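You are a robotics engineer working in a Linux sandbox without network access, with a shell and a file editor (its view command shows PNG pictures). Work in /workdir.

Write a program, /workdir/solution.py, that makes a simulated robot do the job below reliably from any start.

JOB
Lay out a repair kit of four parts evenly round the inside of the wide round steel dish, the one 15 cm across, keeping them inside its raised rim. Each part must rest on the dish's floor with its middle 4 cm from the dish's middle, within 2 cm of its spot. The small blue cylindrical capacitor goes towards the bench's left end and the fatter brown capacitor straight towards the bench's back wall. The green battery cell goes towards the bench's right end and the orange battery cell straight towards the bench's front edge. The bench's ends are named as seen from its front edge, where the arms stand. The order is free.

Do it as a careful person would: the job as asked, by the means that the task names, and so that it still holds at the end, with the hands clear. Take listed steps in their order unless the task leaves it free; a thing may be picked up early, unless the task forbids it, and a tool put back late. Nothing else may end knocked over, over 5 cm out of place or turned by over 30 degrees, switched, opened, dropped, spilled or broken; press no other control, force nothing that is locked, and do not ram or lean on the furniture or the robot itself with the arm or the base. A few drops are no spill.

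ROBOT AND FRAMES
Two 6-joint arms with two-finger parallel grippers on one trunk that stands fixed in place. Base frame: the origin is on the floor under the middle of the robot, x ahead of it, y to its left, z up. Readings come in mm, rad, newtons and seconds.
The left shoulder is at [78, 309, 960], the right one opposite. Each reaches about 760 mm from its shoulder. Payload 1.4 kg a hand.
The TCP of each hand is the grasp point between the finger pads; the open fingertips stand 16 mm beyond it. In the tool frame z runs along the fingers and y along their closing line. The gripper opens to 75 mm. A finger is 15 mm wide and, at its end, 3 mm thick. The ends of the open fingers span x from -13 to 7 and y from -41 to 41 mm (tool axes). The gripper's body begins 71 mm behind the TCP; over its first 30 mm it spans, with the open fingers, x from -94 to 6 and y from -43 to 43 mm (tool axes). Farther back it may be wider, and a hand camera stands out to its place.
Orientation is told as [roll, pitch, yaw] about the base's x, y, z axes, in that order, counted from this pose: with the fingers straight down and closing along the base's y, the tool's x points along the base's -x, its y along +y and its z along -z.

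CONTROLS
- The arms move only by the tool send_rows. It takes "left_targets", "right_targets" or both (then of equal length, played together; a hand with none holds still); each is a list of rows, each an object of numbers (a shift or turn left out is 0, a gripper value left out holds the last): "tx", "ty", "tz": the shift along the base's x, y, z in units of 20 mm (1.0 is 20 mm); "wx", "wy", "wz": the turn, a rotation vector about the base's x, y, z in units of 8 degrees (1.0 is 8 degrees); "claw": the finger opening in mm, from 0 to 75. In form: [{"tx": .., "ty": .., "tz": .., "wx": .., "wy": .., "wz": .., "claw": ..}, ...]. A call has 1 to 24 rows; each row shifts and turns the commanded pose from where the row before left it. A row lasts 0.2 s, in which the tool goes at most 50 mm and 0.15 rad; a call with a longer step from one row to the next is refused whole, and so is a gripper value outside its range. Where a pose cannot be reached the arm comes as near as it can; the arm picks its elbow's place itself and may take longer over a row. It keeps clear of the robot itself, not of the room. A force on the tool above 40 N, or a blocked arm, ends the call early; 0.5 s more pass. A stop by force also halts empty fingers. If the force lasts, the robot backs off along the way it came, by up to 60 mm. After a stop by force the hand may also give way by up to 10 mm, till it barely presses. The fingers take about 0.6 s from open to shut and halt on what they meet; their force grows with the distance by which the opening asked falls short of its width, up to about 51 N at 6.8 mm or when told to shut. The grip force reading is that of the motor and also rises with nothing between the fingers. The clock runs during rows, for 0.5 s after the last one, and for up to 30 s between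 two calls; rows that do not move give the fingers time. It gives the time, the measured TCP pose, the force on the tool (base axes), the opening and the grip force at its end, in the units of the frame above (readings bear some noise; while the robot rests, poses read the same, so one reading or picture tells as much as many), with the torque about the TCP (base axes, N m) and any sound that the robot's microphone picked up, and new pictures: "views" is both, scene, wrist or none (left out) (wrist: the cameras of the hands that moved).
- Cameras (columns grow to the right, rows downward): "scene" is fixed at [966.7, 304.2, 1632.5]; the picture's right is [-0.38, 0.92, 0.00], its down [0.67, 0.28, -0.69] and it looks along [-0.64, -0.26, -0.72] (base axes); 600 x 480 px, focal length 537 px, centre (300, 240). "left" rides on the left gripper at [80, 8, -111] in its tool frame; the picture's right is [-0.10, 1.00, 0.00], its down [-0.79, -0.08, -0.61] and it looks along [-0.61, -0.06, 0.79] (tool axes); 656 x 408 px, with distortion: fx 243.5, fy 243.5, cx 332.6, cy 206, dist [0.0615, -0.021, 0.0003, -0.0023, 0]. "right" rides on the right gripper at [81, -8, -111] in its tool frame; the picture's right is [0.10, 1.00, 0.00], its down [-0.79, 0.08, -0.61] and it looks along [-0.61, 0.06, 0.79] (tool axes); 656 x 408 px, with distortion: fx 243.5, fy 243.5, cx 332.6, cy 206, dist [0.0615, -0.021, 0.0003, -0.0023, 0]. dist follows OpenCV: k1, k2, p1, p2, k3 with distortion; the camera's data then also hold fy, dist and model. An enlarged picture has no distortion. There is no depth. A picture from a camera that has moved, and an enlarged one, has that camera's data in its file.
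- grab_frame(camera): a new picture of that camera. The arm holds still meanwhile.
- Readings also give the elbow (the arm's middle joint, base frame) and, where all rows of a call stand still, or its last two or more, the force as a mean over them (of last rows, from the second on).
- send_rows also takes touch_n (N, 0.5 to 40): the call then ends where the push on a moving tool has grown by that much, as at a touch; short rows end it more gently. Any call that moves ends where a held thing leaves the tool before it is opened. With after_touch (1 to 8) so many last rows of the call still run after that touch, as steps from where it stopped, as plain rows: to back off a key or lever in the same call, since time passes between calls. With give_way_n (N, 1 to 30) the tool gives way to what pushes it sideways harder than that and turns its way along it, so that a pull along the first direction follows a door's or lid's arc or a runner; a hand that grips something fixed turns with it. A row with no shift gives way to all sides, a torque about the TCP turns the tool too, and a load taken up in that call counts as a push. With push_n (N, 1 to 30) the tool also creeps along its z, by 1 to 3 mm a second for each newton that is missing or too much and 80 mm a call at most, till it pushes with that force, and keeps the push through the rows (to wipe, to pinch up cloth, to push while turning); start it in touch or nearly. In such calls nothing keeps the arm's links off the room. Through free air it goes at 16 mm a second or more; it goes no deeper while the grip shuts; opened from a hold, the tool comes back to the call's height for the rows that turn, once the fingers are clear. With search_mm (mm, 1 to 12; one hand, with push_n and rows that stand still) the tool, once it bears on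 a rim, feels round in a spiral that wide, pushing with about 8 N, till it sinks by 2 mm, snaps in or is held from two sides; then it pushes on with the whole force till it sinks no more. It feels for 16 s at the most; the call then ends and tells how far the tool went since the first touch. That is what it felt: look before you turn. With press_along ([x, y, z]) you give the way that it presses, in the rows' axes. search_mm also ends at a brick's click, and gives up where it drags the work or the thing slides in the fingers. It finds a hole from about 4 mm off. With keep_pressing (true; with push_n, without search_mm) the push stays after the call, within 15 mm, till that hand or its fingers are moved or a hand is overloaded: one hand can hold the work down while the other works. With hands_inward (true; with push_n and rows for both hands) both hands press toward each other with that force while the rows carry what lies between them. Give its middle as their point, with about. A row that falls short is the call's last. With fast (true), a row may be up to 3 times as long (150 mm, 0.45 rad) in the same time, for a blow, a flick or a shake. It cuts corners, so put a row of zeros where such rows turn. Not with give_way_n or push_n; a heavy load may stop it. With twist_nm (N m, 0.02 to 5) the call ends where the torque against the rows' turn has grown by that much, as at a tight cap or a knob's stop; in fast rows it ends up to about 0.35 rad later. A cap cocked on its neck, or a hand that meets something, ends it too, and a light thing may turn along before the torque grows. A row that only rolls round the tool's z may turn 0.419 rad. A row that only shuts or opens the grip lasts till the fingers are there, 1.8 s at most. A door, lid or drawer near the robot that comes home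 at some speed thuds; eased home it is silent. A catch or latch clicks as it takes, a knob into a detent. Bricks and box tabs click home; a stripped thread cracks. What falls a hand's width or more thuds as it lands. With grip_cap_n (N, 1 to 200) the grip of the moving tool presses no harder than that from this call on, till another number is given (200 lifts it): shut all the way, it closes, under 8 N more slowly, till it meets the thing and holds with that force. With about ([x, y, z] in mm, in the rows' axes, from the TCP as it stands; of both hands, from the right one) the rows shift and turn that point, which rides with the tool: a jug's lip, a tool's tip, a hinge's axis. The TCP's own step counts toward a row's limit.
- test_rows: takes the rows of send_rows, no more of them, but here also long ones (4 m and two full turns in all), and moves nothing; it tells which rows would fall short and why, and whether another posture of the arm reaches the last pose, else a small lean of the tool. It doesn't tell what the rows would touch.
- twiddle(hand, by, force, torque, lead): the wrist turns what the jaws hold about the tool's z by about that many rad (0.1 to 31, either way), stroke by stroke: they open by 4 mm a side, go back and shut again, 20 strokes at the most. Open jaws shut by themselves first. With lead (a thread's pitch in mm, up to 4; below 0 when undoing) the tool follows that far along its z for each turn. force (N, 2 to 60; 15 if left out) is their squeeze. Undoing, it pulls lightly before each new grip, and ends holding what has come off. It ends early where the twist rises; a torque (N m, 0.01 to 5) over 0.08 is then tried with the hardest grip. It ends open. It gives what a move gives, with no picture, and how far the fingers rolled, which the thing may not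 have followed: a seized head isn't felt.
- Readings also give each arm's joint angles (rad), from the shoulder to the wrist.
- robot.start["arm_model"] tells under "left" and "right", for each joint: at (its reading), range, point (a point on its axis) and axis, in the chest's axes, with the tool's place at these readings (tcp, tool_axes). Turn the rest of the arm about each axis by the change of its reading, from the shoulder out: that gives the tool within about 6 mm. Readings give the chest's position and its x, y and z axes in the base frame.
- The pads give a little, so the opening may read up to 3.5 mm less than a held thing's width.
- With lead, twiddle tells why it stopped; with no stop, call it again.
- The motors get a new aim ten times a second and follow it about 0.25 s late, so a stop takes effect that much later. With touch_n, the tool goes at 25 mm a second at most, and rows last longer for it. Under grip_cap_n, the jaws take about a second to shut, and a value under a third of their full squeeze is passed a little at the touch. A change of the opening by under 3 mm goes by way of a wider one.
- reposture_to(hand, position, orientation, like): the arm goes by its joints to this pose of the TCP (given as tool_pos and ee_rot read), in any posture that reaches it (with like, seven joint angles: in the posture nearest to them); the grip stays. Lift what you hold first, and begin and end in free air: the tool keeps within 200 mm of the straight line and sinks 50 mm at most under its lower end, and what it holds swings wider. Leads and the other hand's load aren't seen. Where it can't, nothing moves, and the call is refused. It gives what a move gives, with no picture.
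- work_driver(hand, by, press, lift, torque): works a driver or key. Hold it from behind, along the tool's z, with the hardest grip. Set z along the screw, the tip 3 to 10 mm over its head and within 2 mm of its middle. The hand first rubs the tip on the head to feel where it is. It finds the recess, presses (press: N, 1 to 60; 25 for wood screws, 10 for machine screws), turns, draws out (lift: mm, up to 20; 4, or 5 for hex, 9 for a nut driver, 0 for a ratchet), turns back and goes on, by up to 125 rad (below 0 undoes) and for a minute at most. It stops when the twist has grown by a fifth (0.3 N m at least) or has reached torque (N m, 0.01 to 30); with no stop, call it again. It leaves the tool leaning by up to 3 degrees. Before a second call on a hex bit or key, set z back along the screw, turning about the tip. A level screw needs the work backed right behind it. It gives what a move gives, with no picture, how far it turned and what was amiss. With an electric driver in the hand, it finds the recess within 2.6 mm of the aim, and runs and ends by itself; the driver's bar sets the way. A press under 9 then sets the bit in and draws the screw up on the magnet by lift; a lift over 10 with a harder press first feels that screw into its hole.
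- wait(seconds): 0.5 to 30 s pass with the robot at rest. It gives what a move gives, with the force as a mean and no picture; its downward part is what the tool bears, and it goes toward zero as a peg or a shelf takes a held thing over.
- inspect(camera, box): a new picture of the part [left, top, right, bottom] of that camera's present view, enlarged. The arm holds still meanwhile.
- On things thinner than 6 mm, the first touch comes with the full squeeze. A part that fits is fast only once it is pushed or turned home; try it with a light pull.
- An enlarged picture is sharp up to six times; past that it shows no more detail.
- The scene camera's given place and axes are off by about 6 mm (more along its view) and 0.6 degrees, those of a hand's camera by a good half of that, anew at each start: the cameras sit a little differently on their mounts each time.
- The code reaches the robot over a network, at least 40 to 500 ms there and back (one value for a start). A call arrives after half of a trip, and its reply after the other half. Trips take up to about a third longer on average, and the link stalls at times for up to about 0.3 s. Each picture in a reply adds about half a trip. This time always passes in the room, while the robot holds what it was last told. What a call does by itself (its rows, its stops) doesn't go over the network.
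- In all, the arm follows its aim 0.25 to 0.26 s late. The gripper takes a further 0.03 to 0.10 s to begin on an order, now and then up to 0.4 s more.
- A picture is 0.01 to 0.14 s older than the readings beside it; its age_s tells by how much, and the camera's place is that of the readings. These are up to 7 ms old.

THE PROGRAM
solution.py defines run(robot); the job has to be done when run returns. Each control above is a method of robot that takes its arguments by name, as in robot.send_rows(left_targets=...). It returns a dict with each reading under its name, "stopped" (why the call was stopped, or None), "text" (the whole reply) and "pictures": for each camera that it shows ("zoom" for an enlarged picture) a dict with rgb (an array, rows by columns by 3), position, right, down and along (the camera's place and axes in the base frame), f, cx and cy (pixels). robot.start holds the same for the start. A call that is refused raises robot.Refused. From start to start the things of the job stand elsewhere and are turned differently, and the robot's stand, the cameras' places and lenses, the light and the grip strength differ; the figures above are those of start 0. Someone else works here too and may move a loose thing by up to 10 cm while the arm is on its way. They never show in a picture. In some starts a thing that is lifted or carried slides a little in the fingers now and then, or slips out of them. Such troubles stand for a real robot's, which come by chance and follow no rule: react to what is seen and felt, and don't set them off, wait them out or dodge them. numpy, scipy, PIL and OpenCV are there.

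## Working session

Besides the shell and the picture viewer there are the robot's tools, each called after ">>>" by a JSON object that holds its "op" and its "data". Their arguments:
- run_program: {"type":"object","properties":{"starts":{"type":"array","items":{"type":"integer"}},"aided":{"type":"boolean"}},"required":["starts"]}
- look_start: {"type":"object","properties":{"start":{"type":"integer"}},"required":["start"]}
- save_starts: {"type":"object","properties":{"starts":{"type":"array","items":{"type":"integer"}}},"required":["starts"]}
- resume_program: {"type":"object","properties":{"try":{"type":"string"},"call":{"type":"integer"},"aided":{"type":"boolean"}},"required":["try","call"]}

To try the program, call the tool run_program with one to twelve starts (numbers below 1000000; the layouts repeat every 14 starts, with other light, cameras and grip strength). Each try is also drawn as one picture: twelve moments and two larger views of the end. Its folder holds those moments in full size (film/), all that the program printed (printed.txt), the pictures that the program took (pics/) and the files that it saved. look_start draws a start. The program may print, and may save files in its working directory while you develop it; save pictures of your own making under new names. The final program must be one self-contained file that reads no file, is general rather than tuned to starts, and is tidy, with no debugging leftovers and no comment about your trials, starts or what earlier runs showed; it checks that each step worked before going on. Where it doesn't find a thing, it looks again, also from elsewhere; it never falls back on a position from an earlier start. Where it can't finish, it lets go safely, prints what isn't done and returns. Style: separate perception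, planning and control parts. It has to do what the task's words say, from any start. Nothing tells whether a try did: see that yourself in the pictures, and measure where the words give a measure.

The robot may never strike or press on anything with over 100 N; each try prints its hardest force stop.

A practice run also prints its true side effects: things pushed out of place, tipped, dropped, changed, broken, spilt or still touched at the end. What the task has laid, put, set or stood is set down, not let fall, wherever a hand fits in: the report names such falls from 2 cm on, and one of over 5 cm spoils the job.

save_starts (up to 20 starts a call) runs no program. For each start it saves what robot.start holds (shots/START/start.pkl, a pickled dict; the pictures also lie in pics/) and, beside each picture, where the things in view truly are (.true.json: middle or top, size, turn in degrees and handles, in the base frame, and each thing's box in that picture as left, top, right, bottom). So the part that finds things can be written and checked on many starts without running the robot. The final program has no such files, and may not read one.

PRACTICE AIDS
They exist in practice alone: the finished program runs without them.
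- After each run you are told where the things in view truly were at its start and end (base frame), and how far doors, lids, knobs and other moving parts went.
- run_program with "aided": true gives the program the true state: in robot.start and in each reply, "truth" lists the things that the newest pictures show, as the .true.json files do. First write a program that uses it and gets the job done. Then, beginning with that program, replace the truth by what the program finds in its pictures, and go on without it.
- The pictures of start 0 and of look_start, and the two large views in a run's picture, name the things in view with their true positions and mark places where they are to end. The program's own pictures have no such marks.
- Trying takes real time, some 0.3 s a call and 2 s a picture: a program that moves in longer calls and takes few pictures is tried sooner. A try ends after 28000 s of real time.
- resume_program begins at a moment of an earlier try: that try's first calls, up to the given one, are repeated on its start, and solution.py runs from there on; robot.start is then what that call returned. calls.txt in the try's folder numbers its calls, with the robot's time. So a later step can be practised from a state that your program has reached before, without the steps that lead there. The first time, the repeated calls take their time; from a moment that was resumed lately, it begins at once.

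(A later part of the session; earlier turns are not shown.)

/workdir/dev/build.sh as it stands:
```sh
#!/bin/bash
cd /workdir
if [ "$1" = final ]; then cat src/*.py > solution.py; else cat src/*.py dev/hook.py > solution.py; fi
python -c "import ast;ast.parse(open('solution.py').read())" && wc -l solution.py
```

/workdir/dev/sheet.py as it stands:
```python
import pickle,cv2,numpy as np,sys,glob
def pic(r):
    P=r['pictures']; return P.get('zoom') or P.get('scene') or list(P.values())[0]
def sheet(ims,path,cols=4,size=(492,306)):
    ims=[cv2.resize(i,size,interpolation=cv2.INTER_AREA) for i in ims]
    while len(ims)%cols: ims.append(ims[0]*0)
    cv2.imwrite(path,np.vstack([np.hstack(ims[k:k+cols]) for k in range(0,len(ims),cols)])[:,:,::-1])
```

View /workdir/runs/016_start420012/film.png

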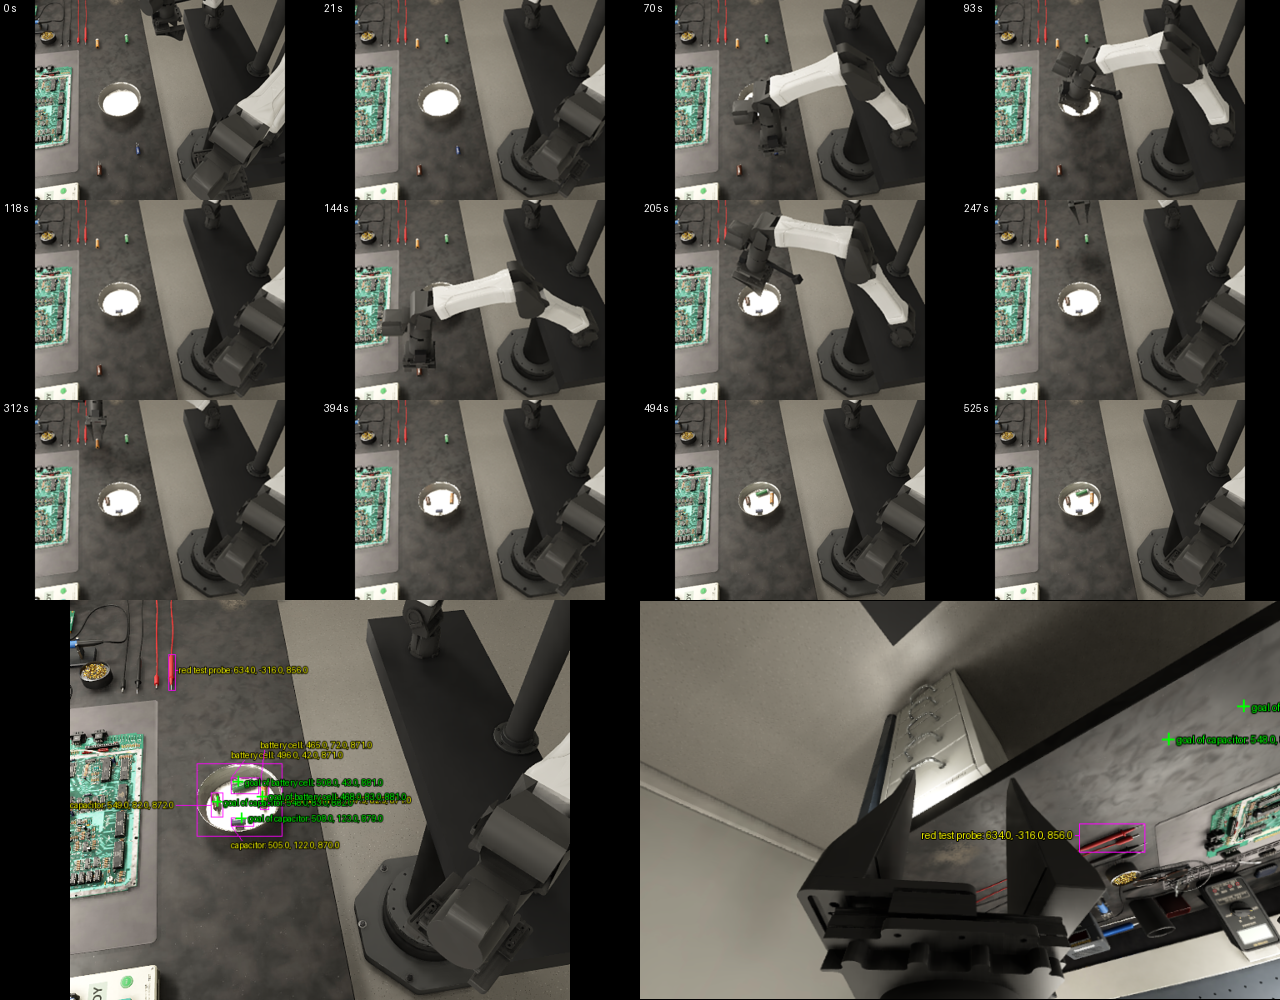

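```bash
cd /workdir; grep -v send_rows runs/016_start420012/calls.txt | awk '$1>=140 && $1<=185' | tr '\n' ';'; echo; ls runs/016_start420012/pics/*.png | xargs -n1 basename | sed -n '45,75p' | tr '\n' ' '; echo; for r in 50017 7716; do echo $r; python - <<E
import re,itertools
L=[l.split() for l in open('runs/016_start$r/calls.txt')]
print(' '.join('%s%d@%s'%(k[0],len(g),g[0][0]) for k,g in ((k,list(g)) for k,g in itertools.groupby(L,lambda l:'S' if l[3]=='send_rows' else 'L'))))
E
done; ls runs/016_start50017/pics/*.png | xargs -n1 basename | tr '\n' ' '
```

```text
141 234.6 s inspect;142 237.3 s grab_frame;143 239.1 s wait;144 239.2 s grab_frame;146 247.2 s grab_frame;147 248.9 s wait;148 249.0 s grab_frame;149 249.4 s inspect;150 252.3 s inspect;152 257.1 s grab_frame;153 258.8 s wait;154 258.9 s grab_frame;155 259.5 s inspect;157 264.9 s inspect;162 278.0 s grab_frame;163 279.3 s inspect;164 281.1 s inspect;165 283.9 s inspect;168 295.2 s grab_frame;169 296.9 s wait;170 297.0 s grab_frame;171 298.8 s wait;172 298.9 s grab_frame;173 299.2 s inspect;174 301.7 s inspect;176 305.5 s grab_frame;177 307.2 s wait;178 307.3 s grab_frame;179 307.7 s inspect;181 312.6 s inspect;183 316.7 s inspect;
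160_zoom.png 163_scene.png 164_zoom.png 165_zoom.png 166_zoom.png 169_zoom.png 170_right.png 172_right.png 175_right.png 177_right.png 178_zoom.png 179_zoom.png 181_right.png 183_right.png 184_zoom.png 187_zoom.png 192_scene.png 193_zoom.png 194_zoom.png 195_zoom.png 199_right.png 201_right.png 203_right.png 204_zoom.png 205_zoom.png 207_right.png 209_right.png 210_zoom.png 213_zoom.png 215_zoom.png 222_zoom.png 
50017
S2@1 L7@3 S1@10 L4@11 S1@15 L5@16 S1@21 L1@22 S1@23 L1@24 S9@25 L1@34 S6@35 L3@41 S15@44 L9@59 S1@68 L6@69 S1@75 L5@76 S1@81 L1@82 S9@83 L1@92 S4@93 L1@97 S11@98 L1@109 S8@110 L3@118 S19@121 L10@140 S1@150 L5@151 S2@156 L4@158 S1@162 L5@163 S1@168 L1@169 S12@170 L1@182 S4@183 L1@187 S12@188 L1@200 S6@201 L3@207 S19@210 L9@229 S1@238 L3@239 S2@242 L5@244 S1@249 L1@250 S10@251 L1@261 S6@262 L3@268 S17@271 L10@288 S1@298 L2@299 S2@301 L7@303 S1@310 L1@311 S10@312 L1@322 S3@323 L1@326 S11@327 L1@338 S6@339 L3@345 S23@348 L10@371 S1@381 L2@382 S1@384 L12@385 S1@397 L2@398
7716
S2@1 L6@3 S1@9 L4@10 S1@14 L5@15 S1@20 L1@21 S12@22 L1@34 S5@35 L3@40 S15@43 L7@58 S1@65 L5@66 S1@71 L5@72 S1@77 L1@78 S10@79 L1@89 S7@90 L3@97 S23@100 L8@123 S1@131 L4@132 S2@136 L4@138 S1@142 L5@143 S1@148 L1@149 S10@150 L1@160 S6@161 L3@167 S13@170 L9@183 S1@192 L3@193 S1@196 L9@197 S1@206 L1@207 S8@208 L1@216 S5@217 L3@222 S22@225 L9@247 S1@256 L3@257 S2@260 L5@262 S1@267 L1@268 S9@269 L1@278 S4@279 L1@283 S10@284 L1@294 S6@295 L3@301 S17@304 L10@321 S1@331 L2@332 S1@334 L10@335 S1@345 L2@346
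000_left.png 000_right.png 000_scene.png 004_scene.png 005_zoom.png 007_zoom.png 008_zoom.png 009_zoom.png 010_zoom.png 012_zoom.png 015_zoom.png 016_left.png 018_left.png 021_left.png 023_left.png 024_zoom.png 025_zoom.png 028_zoom.png 030_zoom.png 042_zoom.png 052_left.png 054_left.png 074_left.png 076_left.png 078_left.png 079_left.png 082_left.png 083_zoom.png 086_scene.png 087_zoom.png 088_zoom.png 089_zoom.png 090_zoom.png 092_zoom.png 095_left.png 097_left.png 098_zoom.png 099_zoom.png 102_zoom.png 113_zoom.png 119_zoom.png 132_zoom.png 143_left.png 145_left.png 167_left.png 169_left.png 172_left.png 173_left.png 175_left.png 176_zoom.png 177_zoom.png 180_scene.png 181_zoom.png 182_zoom.png 183_zoom.png 184_zoom.png 188_zoom.png 189_right.png 191_right.png 193_right.png 196_right.png 197_zoom.png 198_zoom.png 200_zoom.png 214_zoom.png 220_zoom.png 233_zoom.png 241_right.png 243_right.png 265_right.png 267_right.png 268_right.png 270_right.png 271_zoom.png 272_zoom.png 273_zoom.png 275_scene.png 276_zoom.png 277_zoom.png 280_right.png 282_right.png 283_zoom.png 284_zoom.png 287_zoom.png 298_zoom.png 306_right.png 308_right.png 327_right.png 329_right.png 330_right.png 332_right.png 333_zoom.png 334_zoom.png 335_zoom.png 336_zoom.png 339_scene.png 340_zoom.png 343_left.png 345_left.png 346_left.png 348_left.png 349_zoom.png 351_zoom.png 363_zoom.png 367_zoom.png 379_zoom.png 387_left.png 389_left.png 414_left.png 416_left.png 417_left.png 419_left.png 420_zoom.png 421_zoom.png 422_zoom.png 423_zoom.png 426_scene.png 427_zoom.png 429_left.png 431_left.png 433_left.png 434_left.png 436_left.png 437_zoom.png 438_zoom.png 439_zoom.png 440_zoom.png 442_scene.png 443_zoom.png 
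```

```bash
cd /workdir; python - <<'E'
import sys,cv2; sys.path.insert(0,'dev')
from sheet import sheet
def mk(items,out):
    ims=[]
    for r,n in items:
        im=cv2.imread(f'runs/016_start{r}/pics/{n}.png')[...,::-1].copy(); cv2.putText(im,f'{r} {n}',(5,25),0,.8,(255,255,0),2); ims.append(im)
    sheet(ims,out,cols=4,size=(492,306))
mk([(420012,n) for n in('165_zoom','177_right','178_zoom','179_zoom','183_right','184_zoom','187_zoom','194_zoom')]+[(50017,n) for n in('173_left','267_right','330_right','346_left','351_zoom','379_zoom','417_left','434_left')],'dev/a.png')
E
```

```text
(no output)
```

View /workdir/dev/a.png

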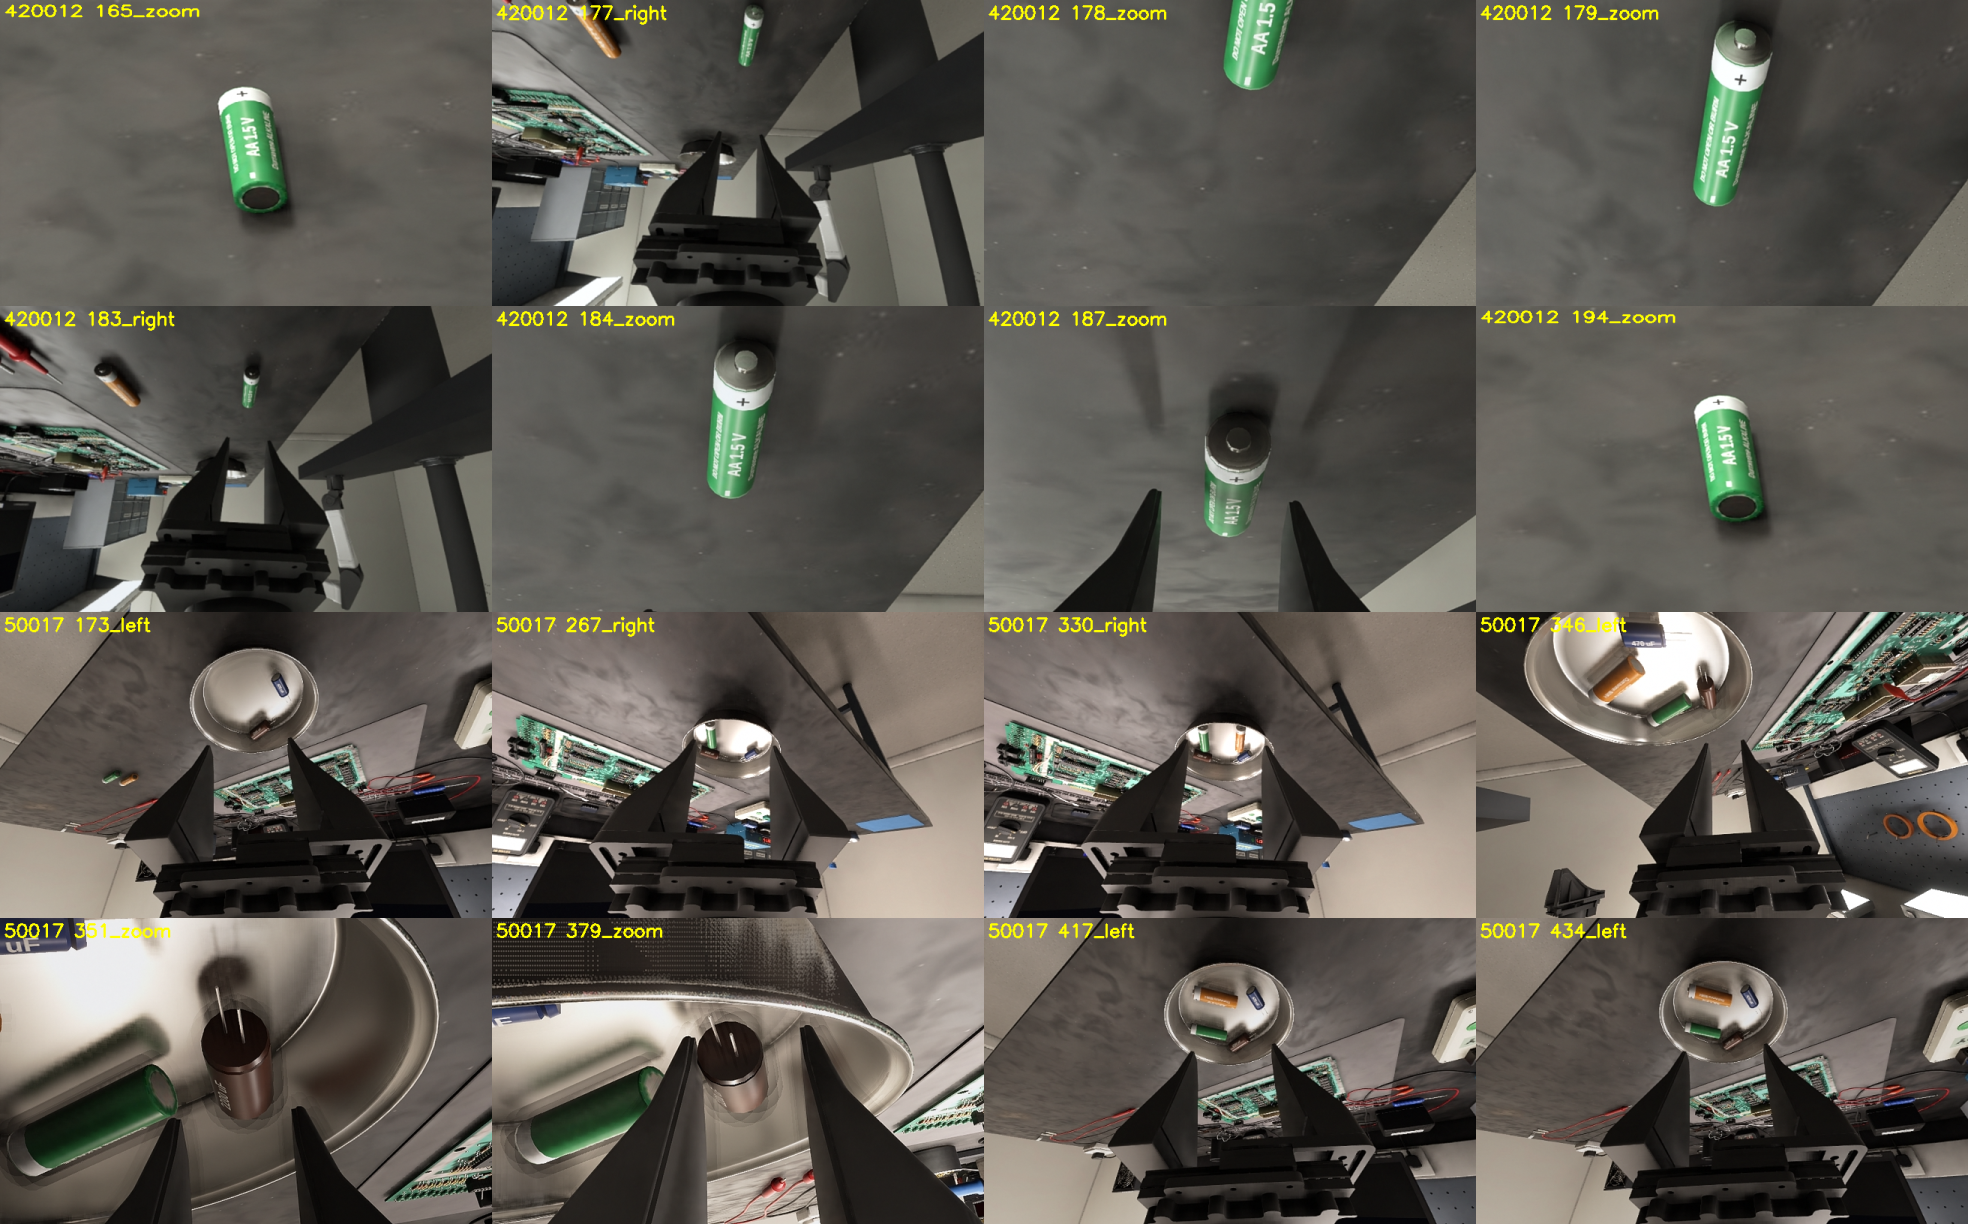

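```bash
cd /workdir; cp solution.py dev/final_016.py; dev/build.sh
```

```text
1548 solution.py
```

>>> {"op": "run_program", "data": {"starts": [420012,50017,124,138], "aided": true}}

```text
start 420012: the program ran to its end; ended at 553 s after 320 calls; force stops 0; side effects: none; picture: runs/017_start420012/film.png
truly, at the start (base frame, mm): capacitor middle [466.0, 269.0, 856.0], turned -90.0 degrees; steel parts dish middle [508.0, 83.0, 871.0], turned -90.0 degrees; capacitor middle [591.0, 317.0, 858.0], turned -90.0 degrees; battery cell middle [455.0, -265.0, 857.0], turned -90.0 degrees; battery cell middle [583.0, -256.0, 857.0], turned -90.0 degrees; windowed chip middle [653.0, 528.0, 859.0], turned -92.0 degrees; spare memory chip middle [652.0, 585.0, 858.0], turned -95.0 degrees
truly, at the end (base frame, mm): capacitor middle [505.0, 122.0, 870.0], turned 177.0 degrees; steel parts dish middle [508.0, 83.0, 871.0], turned -90.0 degrees; capacitor middle [547.0, 80.0, 872.0], turned -82.0 degrees; battery cell middle [517.0, 42.0, 871.0], turned 164.0 degrees; battery cell middle [471.0, 79.0, 871.0], turned -108.0 degrees; red test probe middle [634.0, -316.0, 856.0], turned -90.0 degrees
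truly, parts that move: colour trimmer turns from 0 (shut) to 240 (open) degrees: 40 at the start, 40 to 40 on the way, 40 at the end; test key slides from 0 (shut) to 2 (open) mm: -0 at the start, -0 to -0 on the way, -0 at the end; tester socket lever turns from 0 (shut) to 85 (open) degrees: 0 at the start, 0 to 0 on the way, 0 at the end
Setback: the green cell isn't under the fingers any more.
All four parts lie on their spots.
calls 320 time 550.6 cpu 195

start 50017: the program ran to its end; ended at 528 s after 306 calls; force stops 0; side effects: none; picture: runs/017_start50017/film.png
truly, at the start (base frame, mm): capacitor middle [555.0, 286.0, 856.0], turned -90.0 degrees; steel parts dish middle [555.0, 69.0, 871.0], turned -90.0 degrees; capacitor middle [615.0, 393.0, 858.0], turned -90.0 degrees; battery cell middle [554.0, -290.0, 857.0], turned -90.0 degrees; battery cell middle [581.0, -276.0, 857.0], turned -90.0 degrees; blue wiping cloth middle [524.0, 778.0, 851.0]
truly, at the end (base frame, mm): capacitor middle [562.0, 109.0, 870.0], turned -2.0 degrees; steel parts dish middle [555.0, 69.0, 871.0], turned -90.0 degrees; capacitor middle [593.0, 60.0, 872.0], turned 105.0 degrees; battery cell middle [558.0, 29.0, 871.0], turned -142.0 degrees; battery cell middle [520.0, 70.0, 871.0], turned -142.0 degrees
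truly, parts that move: test key slides from 0 (shut) to 2 (open) mm: -0 at the start, -0 to -0 on the way, -0 at the end; tester socket lever turns from 0 (shut) to 85 (open) degrees: 0 at the start, 0 to 0 on the way, 0 at the end; colour trimmer turns from 0 (shut) to 240 (open) degrees: 40 at the start, 40 to 40 on the way, 40 at the end; eraser timer dial turns from 0 (shut) to 270 (open) degrees: 0 at the start, 0 to 0 on the way, 0 at the end
All four parts lie on their spots.
calls 306 time 525.8 cpu 172

start 124: the program ran to its end; ended at 595 s after 303 calls; force stops 0; side effects: none; picture: runs/017_start124/film.png
truly, at the start (base frame, mm): capacitor middle [466.0, 269.0, 856.0], turned -90.0 degrees; steel parts dish middle [508.0, 83.0, 871.0], turned -90.0 degrees; capacitor middle [591.0, 317.0, 858.0], turned -90.0 degrees; battery cell middle [455.0, -265.0, 857.0], turned -90.0 degrees; battery cell middle [583.0, -256.0, 857.0], turned -90.0 degrees; windowed chip middle [653.0, 528.0, 859.0], turned -92.0 degrees
truly, at the end (base frame, mm): capacitor middle [509.0, 121.0, 870.0], turned 176.0 degrees; steel parts dish middle [508.0, 83.0, 871.0], turned -90.0 degrees; capacitor middle [548.0, 82.0, 872.0], turned 98.0 degrees; battery cell middle [504.0, 43.0, 871.0], turned -150.0 degrees; battery cell middle [471.0, 79.0, 871.0], turned -78.0 degrees; red test probe middle [634.0, -316.0, 856.0], turned -90.0 degrees
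truly, parts that move: colour trimmer turns from 0 (shut) to 240 (open) degrees: 40 at the start, 40 to 40 on the way, 40 at the end; test key slides from 0 (shut) to 2 (open) mm: -0 at the start, -0 to -0 on the way, -0 at the end; tester socket lever turns from 0 (shut) to 85 (open) degrees: 0 at the start, 0 to 0 on the way, 0 at the end
Setback: the green cell isn't under the fingers any more.
All four parts lie on their spots.
calls 303 time 592.9 cpu 187

start 138: the program ran to its end; ended at 601 s after 364 calls; force stops 0; side effects: none; picture: runs/017_start138/film.png
truly, at the start (base frame, mm): capacitor middle [466.0, 269.0, 856.0], turned -90.0 degrees; steel parts dish middle [508.0, 83.0, 871.0], turned -90.0 degrees; capacitor middle [591.0, 317.0, 858.0], turned -90.0 degrees; battery cell middle [455.0, -265.0, 857.0], turned -90.0 degrees; battery cell middle [583.0, -256.0, 857.0], turned -90.0 degrees; windowed chip middle [653.0, 528.0, 859.0], turned -92.0 degrees
truly, at the end (base frame, mm): capacitor middle [510.0, 123.0, 870.0], turned 177.0 degrees; steel parts dish middle [508.0, 83.0, 871.0], turned -90.0 degrees; capacitor middle [551.0, 84.0, 872.0], turned 101.0 degrees; battery cell middle [507.0, 45.0, 871.0], turned -147.0 degrees; battery cell middle [469.0, 79.0, 871.0], turned -79.0 degrees; red test probe middle [634.0, -316.0, 856.0], turned -90.0 degrees
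truly, parts that move: colour trimmer turns from 0 (shut) to 240 (open) degrees: 40 at the start, 40 to 40 on the way, 40 at the end; test key slides from 0 (shut) to 2 (open) mm: -0 at the start, -0 to -0 on the way, -0 at the end; tester socket lever turns from 0 (shut) to 85 (open) degrees: 0 at the start, 0 to 0 on the way, 0 at the end
Setback: the green cell isn't under the fingers any more.
Setback: the fingers came to rest 10 mm off the height of the green cell.
All four parts lie on their spots.
calls 364 time 599.2 cpu 214
```

```bash
cd /workdir && dev/build.sh final && md5sum solution.py dev/final_016.py && wc -l solution.py && ls runs | tail -20 && cat dev/build.sh
```

```text
1492 solution.py
a22a3746636512a3acd4d2200f7eb203  solution.py
a22a3746636512a3acd4d2200f7eb203  dev/final_016.py
1492 solution.py
015_start133
015_start135
015_start147
015_start149
016_start12003
016_start140011
016_start20026
016_start31410
016_start4200
016_start420012
016_start50017
016_start5307
016_start77010
016_start7716
016_start9103
016_start980013
017_start124
017_start138
017_start420012
017_start50017
#!/bin/bash
cd /workdir
if [ "$1" = final ]; then cat src/*.py > solution.py; else cat src/*.py dev/hook.py > solution.py; fi
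python -c "import ast;ast.parse(open('solution.py').read())" && wc -l solution.py
```

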